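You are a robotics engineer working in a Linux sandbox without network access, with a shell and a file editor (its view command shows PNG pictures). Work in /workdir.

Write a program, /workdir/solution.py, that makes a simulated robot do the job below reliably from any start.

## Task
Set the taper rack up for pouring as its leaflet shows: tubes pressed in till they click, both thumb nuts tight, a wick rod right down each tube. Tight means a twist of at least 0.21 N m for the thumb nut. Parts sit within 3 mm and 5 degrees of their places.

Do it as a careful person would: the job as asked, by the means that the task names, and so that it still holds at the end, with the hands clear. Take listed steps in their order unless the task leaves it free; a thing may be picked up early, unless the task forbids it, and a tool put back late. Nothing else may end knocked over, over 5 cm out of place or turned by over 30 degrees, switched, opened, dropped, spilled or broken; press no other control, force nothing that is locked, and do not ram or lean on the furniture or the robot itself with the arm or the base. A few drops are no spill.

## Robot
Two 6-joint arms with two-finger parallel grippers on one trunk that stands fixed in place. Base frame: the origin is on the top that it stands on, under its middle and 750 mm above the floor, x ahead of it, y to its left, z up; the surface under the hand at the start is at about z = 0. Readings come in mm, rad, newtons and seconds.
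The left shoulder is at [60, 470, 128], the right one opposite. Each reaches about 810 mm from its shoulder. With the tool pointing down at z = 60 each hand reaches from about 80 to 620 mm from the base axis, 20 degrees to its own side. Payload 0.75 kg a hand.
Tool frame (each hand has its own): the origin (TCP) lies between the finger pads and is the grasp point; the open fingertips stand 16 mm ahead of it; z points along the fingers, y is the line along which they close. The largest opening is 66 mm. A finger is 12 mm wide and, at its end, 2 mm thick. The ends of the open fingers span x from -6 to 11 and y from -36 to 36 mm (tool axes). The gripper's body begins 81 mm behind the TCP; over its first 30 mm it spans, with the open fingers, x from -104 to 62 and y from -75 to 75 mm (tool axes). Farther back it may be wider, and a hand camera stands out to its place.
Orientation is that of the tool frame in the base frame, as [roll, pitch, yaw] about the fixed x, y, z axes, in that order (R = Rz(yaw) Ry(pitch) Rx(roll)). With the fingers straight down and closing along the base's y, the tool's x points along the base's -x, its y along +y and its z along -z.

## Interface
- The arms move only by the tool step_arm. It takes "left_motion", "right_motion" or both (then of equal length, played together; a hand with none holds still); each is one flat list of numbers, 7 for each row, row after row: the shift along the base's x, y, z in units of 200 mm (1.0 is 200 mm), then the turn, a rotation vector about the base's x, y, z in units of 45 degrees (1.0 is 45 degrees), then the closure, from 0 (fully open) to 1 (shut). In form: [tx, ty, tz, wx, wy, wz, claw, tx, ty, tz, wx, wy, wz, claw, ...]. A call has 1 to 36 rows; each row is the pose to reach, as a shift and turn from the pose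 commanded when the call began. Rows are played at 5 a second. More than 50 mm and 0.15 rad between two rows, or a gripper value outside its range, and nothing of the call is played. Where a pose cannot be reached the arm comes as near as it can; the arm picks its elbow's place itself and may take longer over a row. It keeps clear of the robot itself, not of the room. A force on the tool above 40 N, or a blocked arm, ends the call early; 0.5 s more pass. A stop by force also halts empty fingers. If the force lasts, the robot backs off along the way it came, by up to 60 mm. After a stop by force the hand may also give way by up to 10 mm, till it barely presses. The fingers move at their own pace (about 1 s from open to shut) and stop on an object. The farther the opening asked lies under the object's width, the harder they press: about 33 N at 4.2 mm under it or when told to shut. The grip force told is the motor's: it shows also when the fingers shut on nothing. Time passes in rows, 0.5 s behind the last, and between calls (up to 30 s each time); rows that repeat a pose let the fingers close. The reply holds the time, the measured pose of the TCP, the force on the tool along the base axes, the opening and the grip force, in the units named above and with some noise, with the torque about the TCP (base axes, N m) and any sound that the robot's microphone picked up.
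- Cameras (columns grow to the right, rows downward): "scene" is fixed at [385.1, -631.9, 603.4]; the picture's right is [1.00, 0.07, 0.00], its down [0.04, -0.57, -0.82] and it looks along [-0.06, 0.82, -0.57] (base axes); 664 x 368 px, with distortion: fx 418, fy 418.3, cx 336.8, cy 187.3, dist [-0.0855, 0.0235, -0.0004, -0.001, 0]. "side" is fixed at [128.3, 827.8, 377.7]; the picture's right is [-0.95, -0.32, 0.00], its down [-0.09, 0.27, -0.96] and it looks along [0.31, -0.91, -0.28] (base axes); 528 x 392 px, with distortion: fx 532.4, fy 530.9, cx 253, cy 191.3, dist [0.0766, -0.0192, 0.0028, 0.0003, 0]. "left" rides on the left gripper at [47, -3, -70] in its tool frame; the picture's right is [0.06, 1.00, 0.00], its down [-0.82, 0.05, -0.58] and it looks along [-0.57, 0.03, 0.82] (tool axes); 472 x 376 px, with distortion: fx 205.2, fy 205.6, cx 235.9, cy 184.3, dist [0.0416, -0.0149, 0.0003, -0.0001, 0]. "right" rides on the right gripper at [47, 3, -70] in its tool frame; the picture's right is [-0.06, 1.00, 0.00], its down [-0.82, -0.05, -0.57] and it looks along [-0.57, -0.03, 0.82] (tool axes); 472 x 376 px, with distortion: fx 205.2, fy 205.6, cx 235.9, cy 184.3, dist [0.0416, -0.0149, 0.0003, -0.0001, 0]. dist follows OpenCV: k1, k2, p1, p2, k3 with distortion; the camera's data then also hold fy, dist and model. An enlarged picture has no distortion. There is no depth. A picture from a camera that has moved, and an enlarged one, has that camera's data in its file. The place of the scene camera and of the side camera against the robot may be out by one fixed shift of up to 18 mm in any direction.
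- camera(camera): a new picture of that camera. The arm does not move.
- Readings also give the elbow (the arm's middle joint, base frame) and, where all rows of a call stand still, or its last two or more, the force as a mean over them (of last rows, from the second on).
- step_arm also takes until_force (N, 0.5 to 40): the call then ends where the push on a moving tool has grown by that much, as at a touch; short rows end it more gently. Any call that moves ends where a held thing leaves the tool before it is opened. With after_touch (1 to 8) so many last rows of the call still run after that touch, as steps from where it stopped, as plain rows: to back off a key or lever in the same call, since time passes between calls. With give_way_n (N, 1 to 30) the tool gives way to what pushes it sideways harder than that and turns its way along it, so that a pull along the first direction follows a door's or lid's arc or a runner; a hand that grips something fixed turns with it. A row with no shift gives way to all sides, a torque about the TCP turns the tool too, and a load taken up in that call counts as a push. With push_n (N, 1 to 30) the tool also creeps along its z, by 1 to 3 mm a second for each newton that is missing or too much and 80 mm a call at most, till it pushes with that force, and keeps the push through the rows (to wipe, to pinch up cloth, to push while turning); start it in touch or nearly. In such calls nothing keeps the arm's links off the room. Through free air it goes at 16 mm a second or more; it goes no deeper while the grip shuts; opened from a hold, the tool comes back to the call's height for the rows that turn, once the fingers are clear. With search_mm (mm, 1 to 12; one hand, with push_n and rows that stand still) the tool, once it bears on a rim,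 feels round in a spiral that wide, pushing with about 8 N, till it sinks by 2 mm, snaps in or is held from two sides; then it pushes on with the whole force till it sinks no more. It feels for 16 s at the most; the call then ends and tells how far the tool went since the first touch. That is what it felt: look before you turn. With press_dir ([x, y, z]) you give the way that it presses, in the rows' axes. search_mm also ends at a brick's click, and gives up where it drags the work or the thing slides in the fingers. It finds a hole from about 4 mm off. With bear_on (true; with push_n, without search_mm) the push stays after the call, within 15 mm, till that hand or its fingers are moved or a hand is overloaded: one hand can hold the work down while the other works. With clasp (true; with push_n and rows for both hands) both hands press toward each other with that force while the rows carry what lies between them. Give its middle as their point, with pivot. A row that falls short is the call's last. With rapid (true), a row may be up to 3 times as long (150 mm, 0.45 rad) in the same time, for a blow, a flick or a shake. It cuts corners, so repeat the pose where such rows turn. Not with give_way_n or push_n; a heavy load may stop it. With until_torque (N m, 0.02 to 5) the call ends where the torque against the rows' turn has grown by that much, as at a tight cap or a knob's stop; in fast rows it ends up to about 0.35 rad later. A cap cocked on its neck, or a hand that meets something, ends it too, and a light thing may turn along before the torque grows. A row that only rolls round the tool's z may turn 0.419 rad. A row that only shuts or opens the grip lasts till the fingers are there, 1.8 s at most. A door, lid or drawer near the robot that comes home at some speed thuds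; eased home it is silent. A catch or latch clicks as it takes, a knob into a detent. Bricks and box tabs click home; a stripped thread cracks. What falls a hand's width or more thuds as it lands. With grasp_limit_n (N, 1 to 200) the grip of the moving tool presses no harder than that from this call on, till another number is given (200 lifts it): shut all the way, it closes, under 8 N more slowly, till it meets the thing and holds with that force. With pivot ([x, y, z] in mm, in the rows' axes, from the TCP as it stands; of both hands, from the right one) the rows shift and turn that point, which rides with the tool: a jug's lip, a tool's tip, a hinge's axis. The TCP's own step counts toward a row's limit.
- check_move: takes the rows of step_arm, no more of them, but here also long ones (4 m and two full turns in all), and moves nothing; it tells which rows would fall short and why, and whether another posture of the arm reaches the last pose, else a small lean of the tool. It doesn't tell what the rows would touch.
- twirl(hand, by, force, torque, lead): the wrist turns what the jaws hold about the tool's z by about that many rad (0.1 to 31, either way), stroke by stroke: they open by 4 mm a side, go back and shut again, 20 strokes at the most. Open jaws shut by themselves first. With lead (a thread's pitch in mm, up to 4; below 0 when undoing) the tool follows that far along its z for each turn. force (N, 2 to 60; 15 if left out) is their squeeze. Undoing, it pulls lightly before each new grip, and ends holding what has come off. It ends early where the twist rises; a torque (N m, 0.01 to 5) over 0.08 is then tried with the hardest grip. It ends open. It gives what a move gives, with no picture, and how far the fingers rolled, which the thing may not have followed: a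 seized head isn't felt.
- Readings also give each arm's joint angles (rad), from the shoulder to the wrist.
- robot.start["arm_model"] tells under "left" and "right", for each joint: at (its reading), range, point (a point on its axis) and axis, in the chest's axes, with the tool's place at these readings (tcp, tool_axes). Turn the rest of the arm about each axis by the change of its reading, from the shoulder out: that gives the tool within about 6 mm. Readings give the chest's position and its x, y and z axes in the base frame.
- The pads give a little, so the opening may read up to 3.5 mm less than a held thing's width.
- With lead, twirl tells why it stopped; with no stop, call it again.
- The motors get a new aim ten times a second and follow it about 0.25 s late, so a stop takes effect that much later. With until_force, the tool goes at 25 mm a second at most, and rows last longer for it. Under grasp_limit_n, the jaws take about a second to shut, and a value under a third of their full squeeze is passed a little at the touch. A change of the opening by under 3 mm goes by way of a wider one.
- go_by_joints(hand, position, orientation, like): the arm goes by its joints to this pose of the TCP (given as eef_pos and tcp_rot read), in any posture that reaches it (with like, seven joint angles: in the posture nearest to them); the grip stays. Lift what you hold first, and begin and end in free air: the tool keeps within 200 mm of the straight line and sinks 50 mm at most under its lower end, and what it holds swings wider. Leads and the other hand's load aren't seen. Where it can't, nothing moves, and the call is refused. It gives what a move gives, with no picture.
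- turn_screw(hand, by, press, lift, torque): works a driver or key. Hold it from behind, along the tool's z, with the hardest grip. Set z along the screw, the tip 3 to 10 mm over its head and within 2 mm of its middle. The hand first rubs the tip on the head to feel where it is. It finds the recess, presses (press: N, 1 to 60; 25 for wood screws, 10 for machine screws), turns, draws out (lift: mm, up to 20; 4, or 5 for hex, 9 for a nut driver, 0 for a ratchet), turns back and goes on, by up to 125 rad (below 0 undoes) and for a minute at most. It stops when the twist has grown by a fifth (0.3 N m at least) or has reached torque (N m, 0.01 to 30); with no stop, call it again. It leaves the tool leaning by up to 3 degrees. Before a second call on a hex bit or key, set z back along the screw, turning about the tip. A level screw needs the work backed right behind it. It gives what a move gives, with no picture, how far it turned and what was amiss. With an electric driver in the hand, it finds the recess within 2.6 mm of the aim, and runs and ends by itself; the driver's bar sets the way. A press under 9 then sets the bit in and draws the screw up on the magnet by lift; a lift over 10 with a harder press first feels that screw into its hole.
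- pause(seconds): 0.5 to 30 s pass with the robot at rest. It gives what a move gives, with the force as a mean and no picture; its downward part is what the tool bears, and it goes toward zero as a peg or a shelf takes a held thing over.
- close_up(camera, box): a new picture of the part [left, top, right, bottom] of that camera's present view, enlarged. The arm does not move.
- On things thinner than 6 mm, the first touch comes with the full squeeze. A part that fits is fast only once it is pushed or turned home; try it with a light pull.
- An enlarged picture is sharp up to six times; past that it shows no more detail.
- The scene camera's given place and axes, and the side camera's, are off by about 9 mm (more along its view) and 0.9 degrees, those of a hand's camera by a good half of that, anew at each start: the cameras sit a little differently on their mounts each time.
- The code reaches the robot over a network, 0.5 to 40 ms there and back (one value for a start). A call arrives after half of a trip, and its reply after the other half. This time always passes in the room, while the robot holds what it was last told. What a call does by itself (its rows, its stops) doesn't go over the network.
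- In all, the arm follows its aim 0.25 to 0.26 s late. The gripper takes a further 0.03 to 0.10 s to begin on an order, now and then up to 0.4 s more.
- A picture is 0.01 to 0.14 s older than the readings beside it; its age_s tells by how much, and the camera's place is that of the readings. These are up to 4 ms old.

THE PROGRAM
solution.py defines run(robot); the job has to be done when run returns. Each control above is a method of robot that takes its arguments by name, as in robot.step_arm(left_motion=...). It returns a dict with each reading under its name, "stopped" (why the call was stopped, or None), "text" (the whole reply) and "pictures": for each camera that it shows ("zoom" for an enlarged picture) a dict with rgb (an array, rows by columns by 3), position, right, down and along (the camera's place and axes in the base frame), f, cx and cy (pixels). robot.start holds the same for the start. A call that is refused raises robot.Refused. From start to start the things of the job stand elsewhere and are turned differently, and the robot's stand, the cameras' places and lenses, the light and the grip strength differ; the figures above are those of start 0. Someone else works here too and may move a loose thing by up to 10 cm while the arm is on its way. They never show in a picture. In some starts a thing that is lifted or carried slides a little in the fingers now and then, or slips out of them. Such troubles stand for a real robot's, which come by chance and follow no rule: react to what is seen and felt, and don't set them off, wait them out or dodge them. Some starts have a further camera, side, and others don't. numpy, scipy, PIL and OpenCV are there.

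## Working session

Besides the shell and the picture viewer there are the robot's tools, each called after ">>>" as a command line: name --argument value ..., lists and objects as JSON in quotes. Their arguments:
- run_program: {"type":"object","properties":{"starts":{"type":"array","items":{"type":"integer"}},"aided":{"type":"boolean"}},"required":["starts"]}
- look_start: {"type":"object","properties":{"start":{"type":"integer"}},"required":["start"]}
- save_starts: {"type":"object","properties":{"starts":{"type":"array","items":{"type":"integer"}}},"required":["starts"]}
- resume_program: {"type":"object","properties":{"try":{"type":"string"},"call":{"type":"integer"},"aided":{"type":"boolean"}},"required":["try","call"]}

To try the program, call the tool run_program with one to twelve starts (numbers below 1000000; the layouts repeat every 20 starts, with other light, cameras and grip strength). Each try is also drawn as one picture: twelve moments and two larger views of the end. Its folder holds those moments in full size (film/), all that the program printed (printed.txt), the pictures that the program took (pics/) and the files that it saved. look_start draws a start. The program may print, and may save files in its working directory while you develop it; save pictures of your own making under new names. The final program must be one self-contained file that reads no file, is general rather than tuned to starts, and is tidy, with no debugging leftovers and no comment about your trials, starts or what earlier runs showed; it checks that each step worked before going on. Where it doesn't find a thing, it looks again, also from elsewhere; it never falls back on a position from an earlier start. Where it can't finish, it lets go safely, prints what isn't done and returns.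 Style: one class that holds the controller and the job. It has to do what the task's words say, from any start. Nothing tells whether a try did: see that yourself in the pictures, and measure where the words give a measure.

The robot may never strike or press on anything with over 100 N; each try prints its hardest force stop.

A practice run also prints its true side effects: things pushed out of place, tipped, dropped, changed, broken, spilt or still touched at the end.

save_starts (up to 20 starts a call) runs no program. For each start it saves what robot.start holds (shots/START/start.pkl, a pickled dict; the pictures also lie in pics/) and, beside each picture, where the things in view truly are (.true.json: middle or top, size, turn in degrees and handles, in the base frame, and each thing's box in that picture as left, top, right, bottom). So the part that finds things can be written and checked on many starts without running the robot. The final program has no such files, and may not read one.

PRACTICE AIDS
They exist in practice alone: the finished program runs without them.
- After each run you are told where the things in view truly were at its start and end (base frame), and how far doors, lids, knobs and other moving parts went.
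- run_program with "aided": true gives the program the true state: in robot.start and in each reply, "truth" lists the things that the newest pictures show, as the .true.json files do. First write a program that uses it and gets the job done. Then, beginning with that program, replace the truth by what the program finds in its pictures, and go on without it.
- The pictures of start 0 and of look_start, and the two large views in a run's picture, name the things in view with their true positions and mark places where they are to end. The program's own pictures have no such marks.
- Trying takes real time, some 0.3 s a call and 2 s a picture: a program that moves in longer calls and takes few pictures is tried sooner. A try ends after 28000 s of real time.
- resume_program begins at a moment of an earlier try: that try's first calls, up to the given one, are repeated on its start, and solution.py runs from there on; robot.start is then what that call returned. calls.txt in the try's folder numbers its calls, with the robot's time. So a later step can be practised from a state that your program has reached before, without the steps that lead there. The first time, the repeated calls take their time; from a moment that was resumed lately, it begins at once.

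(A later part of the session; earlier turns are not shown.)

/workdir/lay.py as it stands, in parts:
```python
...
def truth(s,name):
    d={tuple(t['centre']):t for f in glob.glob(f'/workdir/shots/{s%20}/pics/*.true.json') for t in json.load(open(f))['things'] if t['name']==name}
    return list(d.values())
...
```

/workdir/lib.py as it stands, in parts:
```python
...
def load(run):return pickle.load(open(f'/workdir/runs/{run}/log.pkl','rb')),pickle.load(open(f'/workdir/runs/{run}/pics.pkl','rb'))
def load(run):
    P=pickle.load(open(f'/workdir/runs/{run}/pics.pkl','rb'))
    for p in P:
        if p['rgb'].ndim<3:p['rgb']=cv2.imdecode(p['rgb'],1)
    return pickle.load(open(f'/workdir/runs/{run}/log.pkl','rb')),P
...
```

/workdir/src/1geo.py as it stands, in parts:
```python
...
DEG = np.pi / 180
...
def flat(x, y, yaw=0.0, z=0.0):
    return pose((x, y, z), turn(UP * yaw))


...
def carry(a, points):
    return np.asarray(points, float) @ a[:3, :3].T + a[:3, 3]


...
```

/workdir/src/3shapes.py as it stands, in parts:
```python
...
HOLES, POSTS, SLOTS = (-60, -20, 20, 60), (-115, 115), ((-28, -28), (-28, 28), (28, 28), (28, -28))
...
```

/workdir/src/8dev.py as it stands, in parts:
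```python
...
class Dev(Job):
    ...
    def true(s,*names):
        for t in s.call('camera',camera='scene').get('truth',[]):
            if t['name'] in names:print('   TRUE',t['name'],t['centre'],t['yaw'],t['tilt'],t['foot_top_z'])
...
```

View /workdir/runs/017_start0/film.png

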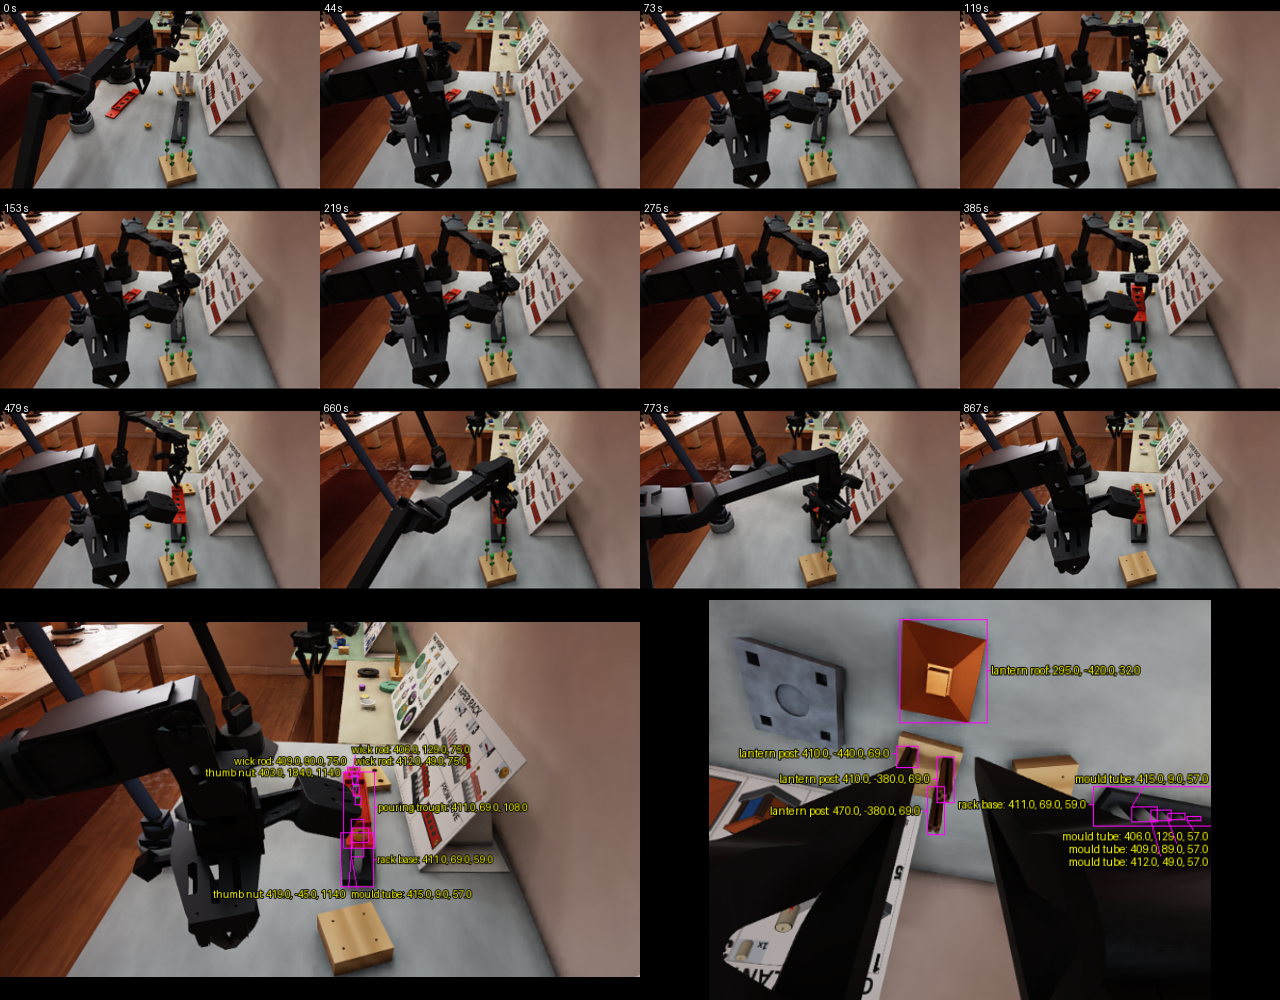

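```bash
cd /workdir; grep -v "locate\|spot" runs/017_start0/out.txt | cut -c1-165 | sed -n 1,230p
```

```text
#0 t0 ===== survey ()
#32 t56 ===== slide_rack ()
#40 t73   settle 1 [-0.46  0.43  0.62] stretch 551 tilt 0
#42 t77   grasp miss [ 0.15 -0.   -0.16  0.25  0.18 -0.22] held [-12.46  -0.04  20.26]
      TRUE rack base [415.0, 69.0, 59.0] -88.0 0 [0.0, 118.0]
      TRUE rack base [413.0, 69.0, 59.0] -87.0 0 [0.0, 118.0]
#45 t84   lift 45 [ -0.45   0.72  -1.69 -22.37 -20.63  48.5 ] gap 66.2 grip 0.0 F [ 0.7 -1.6 -2.7]
#57 t104   settle 1 [-0.29 -0.35 -0.49] stretch 538 tilt 0
#59 t107   grasp miss [-0.14  0.05 -0.13  0.54 -0.13 -0.18] held [-12.14   0.38  20.47]
      TRUE rack base [412.0, 69.0, 59.0] -87.0 0 [0.0, 118.0]
      TRUE rack base [411.0, 69.0, 59.0] -86.0 0 [0.0, 118.0]
#62 t113   lift 45 [ -0.69   0.49  -2.15 -20.17 -19.95  49.2 ] gap 66.2 grip 0.0 F [ 1.4 -2.  -1.6]
#66 t119 ===== set_tube (-60,)
#76 t137   settle 3 [-0.48  0.31  0.43] stretch 372 tilt 15
      TRUE mould tube [409.0, 340.0, 59.0] 106.0 1 [11.0, 107.0]
#78 t141   grasp miss [ 0.37  0.1  -0.01  0.06  0.21  2.2 ] held [ -3.24   0.11 -13.95]
      TRUE mould tube [409.0, 340.0, 104.0] 106.0 1 [56.0, 153.0]
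#79 t143   lift 45 [-0.1  -0.07 -0.27 -0.43 -0.47 45.3 ] gap 20.9 grip 32.9 F [ 1.1 -0.9 -3.2]
      TRUE mould tube [413.0, 338.0, 205.0] 106.0 1 [157.0, 253.0]
      TRUE mould tube [414.0, 12.0, 196.0] 74.0 5 [147.0, 245.0]
      TRUE mould tube [418.0, 12.0, 97.0] 74.0 0 [49.0, 145.0]
      TRUE mould tube [418.0, 13.0, 97.0] 74.0 0 [49.0, 145.0]
#84 t152   load 0.85 [ 0.38 -0.44 -0.   -0.35 -0.05  0.3 ] tip [21.02  0.09 78.62]
      TRUE mould tube [413.0, 9.0, 69.0] 74.0 1 [21.0, 117.0]
      TRUE mould tube [417.0, 9.0, 75.0] 74.0 0 [27.0, 124.0]
      TRUE mould tube [415.0, 10.0, 71.0] 74.0 0 [23.0, 119.0]
      TRUE mould tube [415.0, 8.0, 72.0] 74.0 0 [24.0, 120.0]
      TRUE mould tube [416.0, 10.0, 73.0] 74.0 0 [25.0, 121.0]
      TRUE mould tube [415.0, 9.0, 70.0] 74.0 1 [22.0, 118.0]
#90 t167   settle 6 [-0.22  0.47 -1.97] stretch 557 tilt 15
      TRUE mould tube [415.0, 9.0, 57.0] 74.0 0 [9.0, 105.0]
#91 t170    step_arm STOP stopped in row 14 (left hand): until_force HEARD snap
#91 t170   sink (26, 9) [ -0.21   0.44 -12.71] F [-1.3  2.3 -2.2] latched 1
#93 t174   lift 45 [-0.67 -0.53 -0.03  0.96 -1.81 51.41] gap 29.8 grip 0.1 F [ 0.7 -0.5 -1.5]
#93 t174 ===== set_tube (-20,)
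#103 t190   settle 2 [-0.81 -0.35  1.1 ] stretch 419 tilt 10
      TRUE mould tube [425.0, 287.0, 59.0] 106.0 0 [11.0, 107.0]
#105 t194   grasp miss [ 0.24 -0.14  0.26 -0.33  1.55  0.99] held [ -2.94   0.07 -14.79]
      TRUE mould tube [425.0, 286.0, 104.0] 106.0 0 [56.0, 152.0]
#106 t196   lift 45 [-0.24  0.06 -0.18 -0.33 -0.55 45.15] gap 20.7 grip 33.4 F [ 0.2 -0.9 -2.3]
      TRUE mould tube [429.0, 284.0, 209.0] 106.0 0 [161.0, 258.0]
      TRUE mould tube [412.0, 50.0, 199.0] 83.0 2 [150.0, 247.0]
      TRUE mould tube [410.0, 49.0, 95.0] 83.0 0 [47.0, 143.0]
#111 t206   load 0.84 [-0.14  0.05  0.    0.11 -0.04  0.32] tip [13.65 -0.56 79.44]
      TRUE mould tube [413.0, 50.0, 73.0] 82.0 0 [25.0, 121.0]
      TRUE mould tube [412.0, 47.0, 71.0] 83.0 0 [23.0, 119.0]
      TRUE mould tube [413.0, 50.0, 72.0] 83.0 0 [24.0, 120.0]
      TRUE mould tube [412.0, 48.0, 71.0] 83.0 0 [23.0, 119.0]
      TRUE mould tube [412.0, 50.0, 73.0] 83.0 0 [24.0, 121.0]
#117 t221   settle 6 [-0.03  0.75  0.77] stretch 540 tilt 10
      TRUE mould tube [412.0, 49.0, 57.0] 83.0 0 [9.0, 105.0]
#118 t225    step_arm STOP stopped in row 15 (left hand): until_force HEARD snap
#118 t225   sink (26, 9) [ -0.1   -0.38 -15.28] F [ 0.  -0.9 -1.3] latched 2
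#120 t228   lift 45 [-0.63 -0.67 -0.01  3.54 -1.6  54.79] gap 29.7 grip 0.0 F [ 0.3 -0.8 -2.1]
#120 t228 ===== set_tube (20,)
#129 t241   settle 1 [0.   0.62 0.51] stretch 461 tilt 0
      TRUE mould tube [463.0, 355.0, 59.0] 105.0 1 [11.0, 107.0]
#131 t244   grasp miss [ 0.09 -0.04  0.33 -0.61 -1.42  0.79] held [ -0.03   0.01 -14.71]
      TRUE mould tube [463.0, 354.0, 103.0] 105.0 1 [55.0, 151.0]
#132 t247   lift 45 [ 0.04 -0.01 -0.31 -0.01 -0.32 44.  ] gap 20.8 grip 33.5 F [ 0.3 -0.4 -2.7]
      TRUE mould tube [468.0, 353.0, 208.0] 105.0 1 [159.0, 256.0]
      TRUE mould tube [409.0, 92.0, 206.0] 73.0 5 [157.0, 255.0]
      TRUE mould tube [408.0, 91.0, 95.0] 73.0 1 [47.0, 143.0]
#137 t257   load 0.83 [ 0.54 -0.91  0.   -0.54 -0.22  0.66] tip [-0.01  1.13 80.62]
      TRUE mould tube [410.0, 89.0, 73.0] 74.0 0 [25.0, 122.0]
      TRUE mould tube [408.0, 89.0, 72.0] 73.0 0 [24.0, 120.0]
      TRUE mould tube [411.0, 89.0, 71.0] 74.0 0 [23.0, 119.0]
      TRUE mould tube [410.0, 89.0, 74.0] 74.0 0 [26.0, 122.0]
      TRUE mould tube [409.0, 89.0, 71.0] 73.0 0 [23.0, 119.0]
      TRUE mould tube [409.0, 89.0, 73.0] 74.0 0 [25.0, 121.0]
#143 t271   settle 6 [-0.14 -0.3   0.86] stretch 546 tilt 1
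      TRUE mould tube [409.0, 89.0, 57.0] 74.0 0 [9.0, 105.0]
#144 t275    step_arm STOP stopped in row 16 (left hand): until_force HEARD snap
#144 t275   sink (26, 9) [ -0.01   0.32 -16.09] F [-2.9  1.7 -5.4] latched 3
#146 t278   lift 45 [-0.22  0.14 -0.09  0.57 -2.37 53.89] gap 29.8 grip 0.0 F [ 0.3  0.  -2.4]
#146 t278 ===== set_tube (60,)
#156 t294   settle 2 [ 0.54  0.06 -0.61] stretch 491 tilt 0
      TRUE mould tube [478.0, 302.0, 59.0] 105.0 1 [11.0, 107.0]
#158 t297   grasp miss [ 0.29  0.25  0.02 -0.82  0.84  0.43] held [ -0.45   0.04 -14.94]
      TRUE mould tube [480.0, 301.0, 104.0] 105.0 1 [56.0, 152.0]
#159 t299   lift 45 [ 0.16  0.12  0.03  1.14 -0.33 45.46] gap 21.0 grip 33.0 F [ 0.4 -0.9 -3.1]
      TRUE mould tube [484.0, 299.0, 207.0] 105.0 1 [159.0, 255.0]
      TRUE mould tube [408.0, 129.0, 207.0] 63.0 1 [159.0, 255.0]
      TRUE mould tube [403.0, 130.0, 95.0] 63.0 0 [47.0, 144.0]
#164 t309   load 0.83 [-0.62  0.19  0.    0.01  0.3   0.29] tip [-0.95 -0.99 80.76]
      TRUE mould tube [407.0, 129.0, 72.0] 63.0 0 [24.0, 120.0]
      TRUE mould tube [407.0, 129.0, 73.0] 63.0 0 [25.0, 121.0]
      TRUE mould tube [406.0, 128.0, 73.0] 63.0 0 [25.0, 121.0]
      TRUE mould tube [407.0, 129.0, 71.0] 63.0 0 [23.0, 119.0]
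#169 t322   settle 5 [-0.38 -0.49  0.87] stretch 516 tilt 1
      TRUE mould tube [407.0, 129.0, 57.0] 63.0 0 [9.0, 105.0]
#170 t325    step_arm STOP stopped in row 16 (left hand): until_force HEARD snap
#170 t325   sink (26, 9) [  0.59   0.83 -16.1 ] F [ 0.5  1.3 -5.1] latched 4
#172 t330   lift 45 [-0.01  0.   -0.09  1.15 -1.08 53.49] gap 30.1 grip 0.0 F [ 3.2 -3.5 -0.4]
#172 t330 ===== press_tubes ()
#172 t330 ===== set_trough ()
#172 t330 CHECKPOINT set_trough
#181 t345   settle 1 [ 0.62 -0.14  0.35] stretch 298 tilt 8
      TRUE pouring trough [144.0, 190.0, 10.0] 70.0 0 [0.0, 20.0]
#183 t349   grasp miss [ 0.21 -0.07  0.   -0.4   0.03 -0.19] held [ 2.2   0.04 16.67]
      TRUE pouring trough [143.0, 191.0, 54.0] 70.0 0 [43.0, 64.0]
#184 t352   lift 45 [ 0.27 -0.03 -0.09 -0.9   1.54 43.71] gap 49.6 grip 32.6 F [ 0.5 -0.2 -3.9]
      TRUE pouring trough [144.0, 189.0, 168.0] 70.0 0 [157.0, 179.0]
      TRUE pouring trough [400.0, 81.0, 178.0] -177.0 6 [155.0, 201.0]
#188 t359   load 0.75 [ 0.03 -0.01 -0.05  0.05  0.12  0.05] tip [ 2.24 -0.08 16.61]
      TRUE pouring trough [411.0, 71.0, 166.0] 94.0 2 [153.0, 179.0]
      TRUE pouring trough [411.0, 68.0, 148.0] 93.0 1 [136.0, 161.0]
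      TRUE pouring trough [409.0, 70.0, 133.0] 94.0 0 [122.0, 143.0]
      TRUE pouring trough [413.0, 69.0, 135.0] 94.0 0 [125.0, 146.0]
      TRUE pouring trough [410.0, 70.0, 136.0] 94.0 0 [125.0, 146.0]
      TRUE pouring trough [410.0, 70.0, 132.0] 94.0 0 [122.0, 142.0]
      TRUE pouring trough [413.0, 69.0, 137.0] 94.0 1 [126.0, 149.0]
      TRUE pouring trough [410.0, 69.0, 134.0] 94.0 0 [123.0, 144.0]
      TRUE pouring trough [410.0, 70.0, 134.0] 94.0 0 [123.0, 144.0]
#197 t382   settle 7 [-0.42  0.65 -1.1  -1.    0.6  -1.  ] stretch 551 tilt 8
      TRUE pouring trough [410.0, 70.0, 117.0] 94.0 0 [107.0, 127.0]
#198 t385   sink (18, 6) [  0.27  -0.47 -16.29] F [-0.8 -0.5  0. ] latched 4
      TRUE pouring trough [411.0, 69.0, 108.0] 94.0 0 [98.0, 118.0]
#200 t388   lift 45 [-0.31 -0.37  0.19 -0.1  -0.01 48.28] gap 61.9 grip 0.0 F [-3.1  3.3 -2.6]
#200 t388 ===== press_tubes ()
#200 t388 ===== set_nut (115,)
#200 t388 CHECKPOINT set_nut115
#208 t400   settle 1 [-0.3  -0.13 -0.05] stretch 338 tilt 0
      TRUE thumb nut [318.0, 289.0, 8.0] 49.0 0 [0.0, 16.0]
#210 t404   grasp miss [-0.39  0.35 -0.15 -0.78  1.63  0.49] held [-0.01  0.09 20.83]
      TRUE thumb nut [318.0, 288.0, 52.0] 50.0 0 [44.0, 60.0]
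#211 t406   lift 45 [-0.13 -0.07  0.37  0.17 -0.53 44.28] gap 26.2 grip 33.3 F [-0.6  0.5 -3.3]
      TRUE thumb nut [321.0, 286.0, 168.0] 49.0 0 [160.0, 176.0]
      TRUE thumb nut [418.0, 192.0, 185.0] 49.0 1 [177.0, 193.0]
      TRUE thumb nut [416.0, 193.0, 186.0] 49.0 1 [177.0, 194.0]
#217 t410   load 0.78 [ 0.14 -0.58  0.    0.46  0.16 -0.15] tip [-0.48  0.23 20.98]
      TRUE thumb nut [404.0, 183.0, 136.0] 50.0 1 [127.0, 144.0]
      TRUE thumb nut [402.0, 184.0, 131.0] 50.0 1 [123.0, 139.0]
      TRUE thumb nut [401.0, 184.0, 130.0] 50.0 1 [122.0, 138.0]
      TRUE thumb nut [404.0, 185.0, 131.0] 50.0 1 [123.0, 139.0]
      TRUE thumb nut [402.0, 182.0, 131.0] 49.0 1 [122.0, 139.0]
      TRUE thumb nut [402.0, 184.0, 129.0] 50.0 1 [121.0, 137.0]
      TRUE thumb nut [404.0, 183.0, 131.0] 49.0 0 [123.0, 139.0]
      TRUE thumb nut [403.0, 183.0, 130.0] 49.0 0 [122.0, 139.0]
#225 t429   settle 7 [ 0.8  -0.68 -0.06] stretch 495 tilt 1
      TRUE thumb nut [403.0, 184.0, 122.0] 49.0 0 [113.0, 130.0]
#226 t433    step_arm STOP stopped in row 15 (left hand): until_force HEARD None
#226 t433   sink (14, 6, 0.8) [-0.53  0.91 -8.59] F [-0.2  0.6 -3.7] latched 4
#226 t433   tip [ 0.22 -0.25 -4.65]
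      TRUE thumb nut [403.0, 184.0, 123.0] 50.0 0 [115.0, 131.0]
      TRUE thumb nut [403.0, 184.0, 123.0] -155.0 2 [114.0, 132.0]
#228 t436    stroke 3.6 F [ 1.9 -1.  -1.3] M [-0.06 -0.02  0.  ] gap 26.7
#230 t440   tip [0.82 0.65 1.46]
      TRUE thumb nut [403.0, 184.0, 120.0] -116.0 0 [112.0, 128.0]
#233 t446    stroke 5.6 F [ 1.  -0.3 -0.5] M [ 0.01 -0.12  0.01] gap 27.4
#235 t451   tip [ 0.6   0.65 -0.55]
      TRUE pouring trough [410.0, 69.0, 108.0] 94.0 0 [98.0, 118.0]
      TRUE mould tube [406.0, 129.0, 57.0] 63.0 0 [9.0, 105.0]
      TRUE thumb nut [402.0, 184.0, 119.0] -65.0 0 [111.0, 128.0]
#238 t457    stroke 5.6 F [ 3.9 -3.9  0.7] M [0.11 0.   0.03] gap 26.8
      TRUE thumb nut [403.0, 184.0, 119.0] -65.0 0 [111.0, 127.0]
#240 t462   tip [ 1.35  1.37 -2.03]
      TRUE thumb nut [403.0, 184.0, 118.0] -25.0 0 [110.0, 126.0]
#243 t468    stroke 5.6 F [ 0.1 -1.7  0.6] M [ 0.   -0.11  0.04] gap 27.5
#245 t472   tip [ 1.03  1.13 -3.05]
      TRUE thumb nut [403.0, 184.0, 117.0] 25.0 0 [109.0, 125.0]
#248 t479    stroke 5.6 F [0.5 0.6 2.7] M [ 0.14 -0.03  0.  ] gap 26.7
#250 t483   tip [ 1.09  1.67 -4.73]
      TRUE thumb nut [403.0, 184.0, 116.0] 67.0 0 [108.0, 124.0]
#253 t489    stroke 5.6 F [ 0.8 -1.6  0. ] M [-0.02 -0.17  0.04] gap 27.5
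#255 t494   tip [ 1.03  1.13 -5.03]
      TRUE mould tube [415.0, 10.0, 57.0] 74.0 0 [9.0, 105.0]
      TRUE thumb nut [403.0, 184.0, 115.0] 115.0 0 [107.0, 123.0]
#258 t501    stroke 5.6 F [ 0.3 -1.6  3. ] M [0.18 0.03 0.02] gap 27.0
#260 t505   tip [ 0.96  1.66 -6.83]
      TRUE thumb nut [403.0, 184.0, 114.0] -170.0 0 [106.0, 122.0]
#263 t511    step_arm STOP stopped in row 14 (left hand): the torque grew by the amount asked HEARD None
#263 t511    stroke 5.6 F [-1.1  0.8 -0.1] M [ 0.   -0.12 -0.02] gap 27.2
#265 t516   tip [-0.78 -0.   -9.67]
#273 t527   tighten [0.15, 0.16, 0.21, 0.24, 0.34, 0.38] F [ 0.2 -0.3 -1.3]
#275 t530   lift 45 [-1.04 -1.29 -0.03  2.12 -1.79 55.99] gap 44.3 grip 0.0 F [ 0.8  0.1 -0.7]
twist 0.31
#275 t530 ===== set_nut (-115,)
#275 t530 CHECKPOINT set_nut-115
#285 t549   settle 1 [-0.48  0.52 -0.3 ] stretch 549 tilt 0
#287 t553   grasp miss [-0.11 -0.08  0.15  1.17 -0.79 -2.  ] held [-0.56  0.09 19.07]
      TRUE thumb nut [286.0, 17.0, 53.0] 78.0 0 [45.0, 61.0]
#288 t555   lift 45 [-0.23  0.02  0.1   0.06  0.88 45.15] gap 26.9 grip 32.7 F [-0.5  0.2 -3. ]
      TRUE thumb nut [289.0, 21.0, 167.0] 78.0 2 [159.0, 176.0]
      TRUE thumb nut [427.0, -65.0, 189.0] -4.0 11 [177.0, 201.0]
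      TRUE thumb nut [426.0, -66.0, 188.0] -4.0 10 [177.0, 199.0]
#294 t562   load 0.81 [ 0.24 -0.54  0.    0.13 -0.08 -0.21] tip [-0.49 -0.04 19.28]
      TRUE thumb nut [418.0, -44.0, 132.0] -3.0 1 [124.0, 140.0]
      TRUE thumb nut [419.0, -46.0, 134.0] -4.0 1 [125.0, 142.0]
      TRUE thumb nut [418.0, -45.0, 131.0] -4.0 1 [123.0, 140.0]
#297 t570   settle 2 [-0.55 -0.21  0.35] stretch 594 tilt 0
      TRUE thumb nut [419.0, -45.0, 122.0] -5.0 0 [113.0, 130.0]
#298 t574    step_arm STOP stopped in row 14 (right hand): until_force HEARD None
#298 t574   sink (14, 6, 0.8) [ 0.95 -0.04 -9.91] F [5.5 6.6 7.3] latched 4
#298 t574   tip [-0.13 -0.6  -5.56]
      TRUE thumb nut [419.0, -45.0, 121.0] -118.0 0 [113.0, 129.0]
#300 t576    stroke 2.0 F [ 1.7  0.2 -2.8] M [ 0.04 -0.12  0.05] gap 26.9
#302 t581   tip [-0.01  1.12 -0.39]
      TRUE thumb nut [419.0, -45.0, 120.0] -77.0 0 [112.0, 128.0]
#305 t587    stroke 5.6 F [2.3 2.2 0.2] M [ 0.08 -0.1   0.01] gap 27.5
#307 t592   tip [-0.25  1.15 -1.89]
      TRUE thumb nut [419.0, -45.0, 119.0] -33.0 0 [111.0, 127.0]
#310 t598    stroke 5.6 F [1.  0.7 1.1] M [ 0.01 -0.05  0.04] gap 26.9
#312 t602   tip [-0.96  2.19 -4.57]
      TRUE thumb nut [419.0, -45.0, 118.0] 0.0 0 [110.0, 126.0]
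#315 t608    stroke 5.6 F [-0.6 -1.8 -0.8] M [-0.05 -0.02  0.05] gap 27.1
#317 t613   tip [-0.33  2.13 -2.58]
      TRUE thumb nut [419.0, -45.0, 117.0] 40.0 0 [109.0, 125.0]
#320 t619    stroke 5.6 F [4.2 4.9 3. ] M [-0.1  -0.02  0.03] gap 27.6
#322 t623   tip [-0.25  1.6  -2.69]
      TRUE thumb nut [419.0, -45.0, 116.0] 87.0 0 [108.0, 124.0]
#325 t629    stroke 5.6 F [-0.3 -1.3  0.9] M [ 0.03 -0.1   0.03] gap 26.9
#327 t634   tip [-0.14  2.32 -7.08]
      TRUE thumb nut [419.0, -45.0, 114.0] 123.0 0 [106.0, 122.0]
#330 t640    stroke 5.6 F [4.8 4.  1.4] M [-0.05 -0.09  0.02] gap 27.6
#332 t645   tip [0.23 0.98 0.8 ]
#335 t650    step_arm STOP stopped in row 9 (right hand): the torque grew by the amount asked HEARD None
#335 t650    stroke 5.6 F [4.9 5.2 5. ] M [-0.03  0.11 -0.05] gap 27.3
#337 t654   tip [-1.08  0.98 -1.55]
#347 t668   tighten [0.12, 0.15, 0.2, 0.23, 0.27, 0.3, 0.35, 0.37] F [2.1 1.4 5.3]
#349 t671   lift 45 [ 2.11 -2.   -0.16  0.98  1.08 34.59] gap 44.1 grip 0.0 F [5.7 8.3 2.9]
twist 0.31
#349 t671 ===== press_tubes ()
#349 t671 ===== set_rod (60,)
#349 t671 CHECKPOINT set_rod60
#358 t690   settle 1 [ 0.6   0.06 -0.28] stretch 302 tilt 50
      TRUE post block [440.0, -410.0, 14.0] -90.0 0 [0.0, 28.0]
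      TRUE wick rod [397.0, -237.0, 71.0] 111.0 2 [8.0, 134.0]
#360 t694   grasp miss [ 0.13  0.44 -0.12  2.16 -2.27  2.86] held [-6.96  0.23 -5.05]
      TRUE wick rod [399.0, -239.0, 118.0] 111.0 2 [55.0, 182.0]
```

```bash
cd /workdir; grep -v "locate\|spot" runs/017_start0/out.txt | cut -c1-165 | sed -n 231,330p; cat runs/017_start0/printed.txt | tail -20; python3 lay.py
```

```text
      TRUE rod block [414.0, -202.0, 20.0] -69.0 0 [0.0, 40.0]
#361 t696   lift 45 [ 0.2  -0.63  0.43  0.55 -0.05 47.76] gap 9.9 grip 33.0 F [ 0.6  0.7 -2.5]
      TRUE wick rod [403.0, -237.0, 218.0] 111.0 2 [155.0, 281.0]
      TRUE wick rod [287.0, -100.0, 222.0] 136.0 2 [159.0, 286.0]
      TRUE wick rod [287.0, -100.0, 223.0] 136.0 2 [159.0, 286.0]
#366 t699   load 0.79 [-0.44  0.93 -0.   -0.51  0.14 -0.6 ] tip [89.21 -3.15 77.22]
      TRUE wick rod [407.0, 127.0, 213.0] 136.0 4 [150.0, 277.0]
      TRUE wick rod [408.0, 129.0, 199.0] 136.0 1 [136.0, 262.0]
      TRUE wick rod [406.0, 129.0, 192.0] 136.0 2 [128.0, 255.0]
#369 t707    step_arm STOP None HEARD pop
      TRUE wick rod [407.0, 130.0, 179.0] 136.0 1 [116.0, 243.0]
      TRUE wick rod [406.0, 130.0, 186.0] 136.0 2 [123.0, 249.0]
      TRUE wick rod [406.0, 129.0, 183.0] 136.0 1 [120.0, 246.0]
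#372 t714   settle 4 [-0.47 -0.37 -0.12] stretch 590 tilt 49
      TRUE wick rod [405.0, 129.0, 148.0] 136.0 2 [85.0, 212.0]
      TRUE wick rod [404.0, 127.0, 92.0] 136.0 1 [29.0, 156.0]
      TRUE wick rod [406.0, 129.0, 75.0] 113.0 1 [12.0, 138.0]
#376 t724   lift 45 [ 0.47 -0.33  0.37 -0.88  0.97 55.78] gap 26.1 grip 0.0 F [ 0.3  0.  -1.9]
#376 t724 ===== set_rod (20,)
#376 t724 CHECKPOINT set_rod20
#386 t740   settle 3 [-0.33  0.55 -1.17] stretch 318 tilt 50
      TRUE wick rod [377.0, -186.0, 73.0] 91.0 1 [10.0, 136.0]
#388 t744   grasp miss [ 0.13  0.18 -0.36  2.14 -3.67  1.74] held [-7.    0.1  -5.08]
      TRUE wick rod [450.0, -219.0, 71.0] 111.0 2 [8.0, 134.0]
      TRUE wick rod [377.0, -187.0, 122.0] 92.0 2 [58.0, 185.0]
#389 t746   lift 45 [ 0.07 -0.45  0.35 -1.45  0.96 48.64] gap 7.6 grip 33.2 F [ 0.7  0.2 -3.6]
      TRUE wick rod [380.0, -186.0, 222.0] 91.0 2 [159.0, 285.0]
      TRUE wick rod [281.0, -139.0, 234.0] 107.0 2 [170.0, 297.0]
#394 t749   load 0.77 [ 0.67 -1.95  0.   -0.57 -0.64  2.08] tip [86.87 -1.82 75.76]
      TRUE wick rod [412.0, 87.0, 201.0] 107.0 1 [137.0, 264.0]
      TRUE wick rod [407.0, 87.0, 206.0] 107.0 1 [143.0, 269.0]
      TRUE wick rod [406.0, 85.0, 185.0] 107.0 0 [122.0, 248.0]
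      TRUE wick rod [409.0, 84.0, 182.0] 107.0 0 [119.0, 245.0]
      TRUE wick rod [408.0, 87.0, 182.0] 107.0 0 [119.0, 245.0]
#399 t760   settle 3 [-0.54  0.99 -0.67] stretch 561 tilt 49
      TRUE wick rod [405.0, 86.0, 144.0] 108.0 1 [81.0, 207.0]
      TRUE wick rod [408.0, 84.0, 99.0] 107.0 0 [36.0, 162.0]
      TRUE wick rod [409.0, 90.0, 75.0] 96.0 1 [12.0, 138.0]
#403 t770   lift 45 [ 0.53 -0.33  0.43 -0.91  2.3  52.26] gap 25.8 grip 0.1 F [ 1.5  0.5 -2.8]
#403 t770 ===== set_rod (-20,)
#403 t770 CHECKPOINT set_rod-20
      TRUE lantern post [470.0, -440.0, 69.0] -90.0 0 [9.0, 128.0]
#413 t786   settle 3 [-0.23  0.04  0.37] stretch 363 tilt 45
      TRUE wick rod [450.0, -220.0, 71.0] 111.0 2 [8.0, 134.0]
#415 t789   grasp miss [-0.24  0.02 -0.15  0.03 -2.72  0.38] held [-7.41 -0.22 -7.26]
      TRUE wick rod [450.0, -220.0, 120.0] 111.0 2 [56.0, 183.0]
      TRUE wick rod [431.0, -167.0, 71.0] 111.0 1 [8.0, 134.0]
#416 t791   lift 45 [ 0.47  0.15  0.08 -0.83 -0.12 48.74] gap 10.4 grip 33.2 F [ 0.   0.7 -2.7]
      TRUE wick rod [455.0, -220.0, 220.0] 111.0 2 [156.0, 283.0]
      TRUE wick rod [307.0, -116.0, 227.0] 134.0 2 [164.0, 291.0]
#421 t795   load 0.79 [-0.38  0.73  0.   -0.09 -0.12 -0.58] tip [81.61  2.3  82.69]
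      TRUE wick rod [417.0, 50.0, 204.0] 134.0 0 [141.0, 267.0]
      TRUE wick rod [414.0, 51.0, 207.0] 134.0 2 [143.0, 270.0]
      TRUE wick rod [414.0, 49.0, 182.0] 134.0 1 [119.0, 245.0]
      TRUE wick rod [415.0, 52.0, 182.0] 134.0 2 [119.0, 246.0]
      TRUE wick rod [414.0, 51.0, 182.0] 134.0 1 [119.0, 246.0]
#426 t806   settle 3 [ 0.07 -0.47 -0.18] stretch 546 tilt 45
      TRUE wick rod [411.0, 50.0, 141.0] 134.0 1 [78.0, 204.0]
      TRUE wick rod [412.0, 52.0, 101.0] 134.0 1 [38.0, 164.0]
      TRUE wick rod [412.0, 49.0, 75.0] 132.0 0 [12.0, 138.0]
#430 t816   lift 45 [ 0.56 -0.1   0.    0.27 -0.6  50.57] gap 26.5 grip 0.1 F [-0.1  0.6 -2.5]
#430 t816 ===== set_rod (-60,)
#430 t816 CHECKPOINT set_rod-60
#439 t829   settle 2 [-0.63 -0.27 -0.64] stretch 411 tilt 35
      TRUE wick rod [430.0, -166.0, 71.0] 111.0 1 [8.0, 134.0]
#441 t832   grasp miss [ 0.05  0.06  0.11 -0.28 -0.65  1.84] held [-4.38 -0.16 -7.82]
      TRUE wick rod [429.0, -166.0, 120.0] 111.0 2 [57.0, 184.0]
#442 t834   lift 45 [ 0.27  0.   -0.09 -1.58  0.23 49.37] gap 10.2 grip 33.1 F [-0.9  0.9 -3. ]
      TRUE wick rod [434.0, -165.0, 220.0] 111.0 2 [156.0, 283.0]
      TRUE wick rod [355.0, -90.0, 218.0] 125.0 1 [155.0, 281.0]
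#447 t838   load 0.77 [-0.38 -1.69 -0.    0.17  0.07 -0.72] tip [64.02  0.17 98.85]
      TRUE wick rod [417.0, 9.0, 218.0] 125.0 1 [155.0, 281.0]
      TRUE wick rod [413.0, 10.0, 204.0] 125.0 0 [141.0, 267.0]
      TRUE wick rod [415.0, 8.0, 184.0] 125.0 1 [120.0, 247.0]
      TRUE wick rod [413.0, 9.0, 181.0] 125.0 1 [118.0, 244.0]
#451 t846   settle 2 [-1.22 -0.11 -1.43] stretch 561 tilt 33
      TRUE wick rod [412.0, 9.0, 147.0] 126.0 1 [84.0, 210.0]
      TRUE wick rod [413.0, 7.0, 94.0] 125.0 1 [31.0, 157.0]
      TRUE wick rod [412.0, 49.0, 75.0] 132.0 1 [12.0, 138.0]
      TRUE wick rod [415.0, 10.0, 75.0] 114.0 0 [12.0, 138.0]
#455 t856   lift 45 [ 0.59 -0.54 -0.    0.38  1.17 52.46] gap 26.4 grip 0.1 F [ 1.5  0.2 -1.1]
ok | wall 1462 | latched | 3 | twist 0.31 | twist 0.31
0 yaw 85 L [629 588 507 475] R [554 599 704 753] nuts [(316, 801), (506, 537)] rods L 792 R 478 trough [(294, 664)]
1 yaw 122 L [673 618 499 445] R [589 603 650 677] nuts [(621, 366)] rods L 771 R 438 trough [(440, 525)]
2 yaw 103 L [622 570 460 411] R [524 560 647 691] nuts [(349, 689), (500, 498)] rods L 807 R 515 trough [(324, 639)]
3 yaw 92 L [622 575 480 440] R [534 577 676 724] nuts [(240, 787), (557, 418)] rods L 775 R 493 trough [(404, 575)]
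4 yaw 81 L [598 557 480 450] R [537 586 697 749] nuts [(253, 724), (632, 403)] rods L 763 R 517 trough [(360, 616)]
5 yaw 86 L [535 489 396 360] R [528 579 692 744] nuts [(180, 769), (628, 360)] rods L 669 R 472 trough [(365, 624)]
6 yaw 102 L [630 581 477 433] R [579 614 699 741] nuts [(284, 698), (702, 417)] rods L 805 R 526 trough [(386, 676)]
7 yaw 71 L [608 575 516 496] R [531 583 699 753] nuts [(314, 641), (582, 471)] rods L 772 R 535 trough [(438, 557)]
8 yaw 87 L [596 552 464 429] R [540 587 693 743] nuts [(256, 752), (695, 376)] rods L 793 R 503 trough [(428, 569)]
9 yaw 23 L [492 490 507 524] R [494 532 623 668] nuts [(180, 802), (414, 539)] rods L 708 R 504 trough [(271, 680)]
10 yaw 115 L [641 587 471 419] R [579 602 667 701] nuts [(234, 773), (430, 540)] rods L 757 R 438 trough [(452, 579)]
11 yaw 84 L [557 518 443 416] R [589 638 749 800] nuts [(265, 759), (629, 419)] rods L 711 R 563 trough [(413, 571)]
12 yaw 122 L [639 585 467 413] R [625 641 692 721] nuts [(331, 620), (596, 376)] rods L 748 R 547 trough [(403, 636)]
13 yaw 0 L [419 444 515 554] R [582 601 655 686] nuts [(207, 830), (492, 523)] rods L 699 R 423 trough [(395, 553)]
14 yaw 95 L [615 567 468 426] R [541 582 679 726] nuts [(365, 700), (608, 408)] rods L 769 R 461 trough [(441, 538)]
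15 yaw 105 L [550 502 404 363] R [652 689 776 819] nuts [(192, 911), (489, 508)] rods L 657 R 559 trough [(249, 715)]
16 yaw 106 L [532 481 375 329] R [612 650 740 784] nuts [(175, 870), (584, 485)] rods L 712 R 607 trough [(309, 645)]
17 yaw 71 L [591 556 494 473] R [520 574 691 744] nuts [(340, 620), (538, 413)] rods L 754 R 482 trough [(442, 589)]
18 yaw 98 L [558 508 405 361] R [555 598 697 745] nuts [(288, 706), (471, 531)] rods L 707 R 546 trough [(500, 455)]
19 yaw 88 L [634 590 501 465] R [536 581 682 731] nuts [(261, 771), (455, 487)] rods L 753 R 424 trough [(422, 586)]
```

```bash
cd /workdir; export OMP_NUM_THREADS=1 OPENBLAS_NUM_THREADS=1; cat > t7.py <<'E'
from t5 import *
st=pickle.load(open('shots/0/start.pkl','rb'));print(np.array(st['arm_model']['right']['range']))
for s in range(20):
    r=truth(s,'rack base')[0];W=flat(*r['centre'][:2],r['yaw']*DEG)
    lf=truth(s,'taper rack leaflet');T=np.array([t['centre'] for t in truth(s,'mould tube')])
    print(s,'posts',carry(W,[(x,0,0) for x in POSTS])[:,:2].round().tolist(),'tubes x max',T[:,0].max(),T[:,1].mean(),[(t['centre'],t['size'],t['yaw'],t['tilt']) for t in lf])
names={t['name'] for f in glob.glob('shots/*/pics/*.true.json') for t in json.load(open(f))['things']};print(names)
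for s in (0,7,12,16):
  for n in sorted(names):
    if 'lantern' in n or 'block' in n:print(s,n,[(t['centre'],t['size']) for t in truth(s,n)][:1])
E
python3 t7.py
```

```text
[[-3.05  3.05]
 [-1.82  1.22]
 [ 0.    0.  ]
 [ 0.03  3.11]
 [-3.05  3.05]
 [-1.83  2.2 ]
 [-3.05  3.05]]
0 posts [[438.0, 182.0], [418.0, -48.0]] tubes x max 478.0 320.5 [([630.0, 198.0, 133.0], [420.0, 193.0, 265.0], -87.0, 0)]
1 posts [[357.0, 139.0], [479.0, -57.0]] tubes x max 333.0 323.5 [([640.0, 67.0, 133.0], [420.0, 193.0, 265.0], -91.0, 0)]
2 posts [[334.0, 164.0], [386.0, -60.0]] tubes x max 465.0 331.25 [([631.0, 34.0, 133.0], [420.0, 193.0, 265.0], -86.0, 0)]
3 posts [[395.0, -54.0], [387.0, 176.0]] tubes x max 477.0 307.0 [([637.0, 57.0, 133.0], [420.0, 193.0, 265.0], -92.0, 0)]
4 posts [[413.0, 191.0], [377.0, -37.0]] tubes x max 433.0 293.75 [([612.0, -32.0, 133.0], [420.0, 193.0, 265.0], -92.0, 0)]
5 posts [[324.0, 226.0], [308.0, -4.0]] tubes x max 381.0 360.25 []
6 posts [[392.0, 192.0], [440.0, -32.0]] tubes x max 476.0 313.0 [([624.0, 182.0, 133.0], [420.0, 193.0, 265.0], -91.0, 0)]
7 posts [[455.0, 171.0], [381.0, -47.0]] tubes x max 432.0 309.25 [([647.0, 87.0, 133.0], [420.0, 193.0, 265.0], -90.0, 0)]
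8 posts [[390.0, 196.0], [378.0, -34.0]] tubes x max 447.0 329.0 [([642.0, 25.0, 133.0], [420.0, 193.0, 265.0], -91.0, 0)]
9 posts [[210.0, 1.0], [422.0, 91.0]] tubes x max 430.0 370.25 [([581.0, 40.0, 133.0], [420.0, 193.0, 265.0], -93.0, 0)]
10 posts [[448.0, -40.0], [350.0, 168.0]] tubes x max 366.0 333.25 [([606.0, 22.0, 133.0], [420.0, 193.0, 265.0], -91.0, 0)]
11 posts [[412.0, 248.0], [388.0, 20.0]] tubes x max 487.0 384.75 []
12 posts [[482.0, -10.0], [360.0, 186.0]] tubes x max 416.0 322.5 [([641.0, 3.0, 133.0], [420.0, 193.0, 265.0], -88.0, 0)]
13 posts [[230.0, 87.0], [460.0, 87.0]] tubes x max 411.0 261.25 [([589.0, 120.0, 133.0], [420.0, 193.0, 265.0], -90.0, 0)]
14 posts [[375.0, 184.0], [395.0, -46.0]] tubes x max 415.0 315.5 [([633.0, 90.0, 133.0], [420.0, 193.0, 265.0], -92.0, 0)]
15 posts [[433.0, 65.0], [373.0, 287.0]] tubes x max 487.0 407.0 []
16 posts [[321.0, 270.0], [385.0, 48.0]] tubes x max 399.0 426.5 []
17 posts [[430.0, 176.0], [356.0, -42.0]] tubes x max 338.0 313.5 [([623.0, -38.0, 133.0], [420.0, 193.0, 265.0], -95.0, 0)]
18 posts [[326.0, 226.0], [358.0, -2.0]] tubes x max 412.0 361.0 []
19 posts [[415.0, 169.0], [407.0, -61.0]] tubes x max 424.0 311.0 [([599.0, 37.0, 133.0], [420.0, 193.0, 265.0], -90.0, 0)]
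{'mould tube', 'rack base', 'rod block', 'taper rack leaflet', 'lantern base', 'thumb nut', 'tube block', 'lantern post', 'pouring trough', 'wick rod'}
0 lantern base []
0 lantern post [([410.0, -380.0, 69.0], [18.0, 18.0, 119.0])]
0 rod block [([415.0, -202.0, 20.0], [100.0, 100.0, 40.0])]
0 tube block [([444.0, 321.0, 11.0], [100.0, 100.0, 22.0])]
7 lantern base []
7 lantern post [([410.0, -380.0, 69.0], [18.0, 18.0, 119.0])]
7 rod block [([444.0, -155.0, 20.0], [100.0, 100.0, 40.0])]
7 tube block [([393.0, 309.0, 11.0], [100.0, 100.0, 22.0])]
12 lantern base []
12 lantern post [([410.0, -380.0, 69.0], [18.0, 18.0, 119.0])]
12 rod block [([438.0, -129.0, 20.0], [100.0, 100.0, 40.0])]
12 tube block [([383.0, 322.0, 11.0], [100.0, 100.0, 22.0])]
16 lantern base [([380.0, -510.0, 14.0], [116.0, 116.0, 28.0])]
16 lantern post [([410.0, -340.0, 69.0], [18.0, 18.0, 119.0])]
16 rod block []
16 tube block []
```

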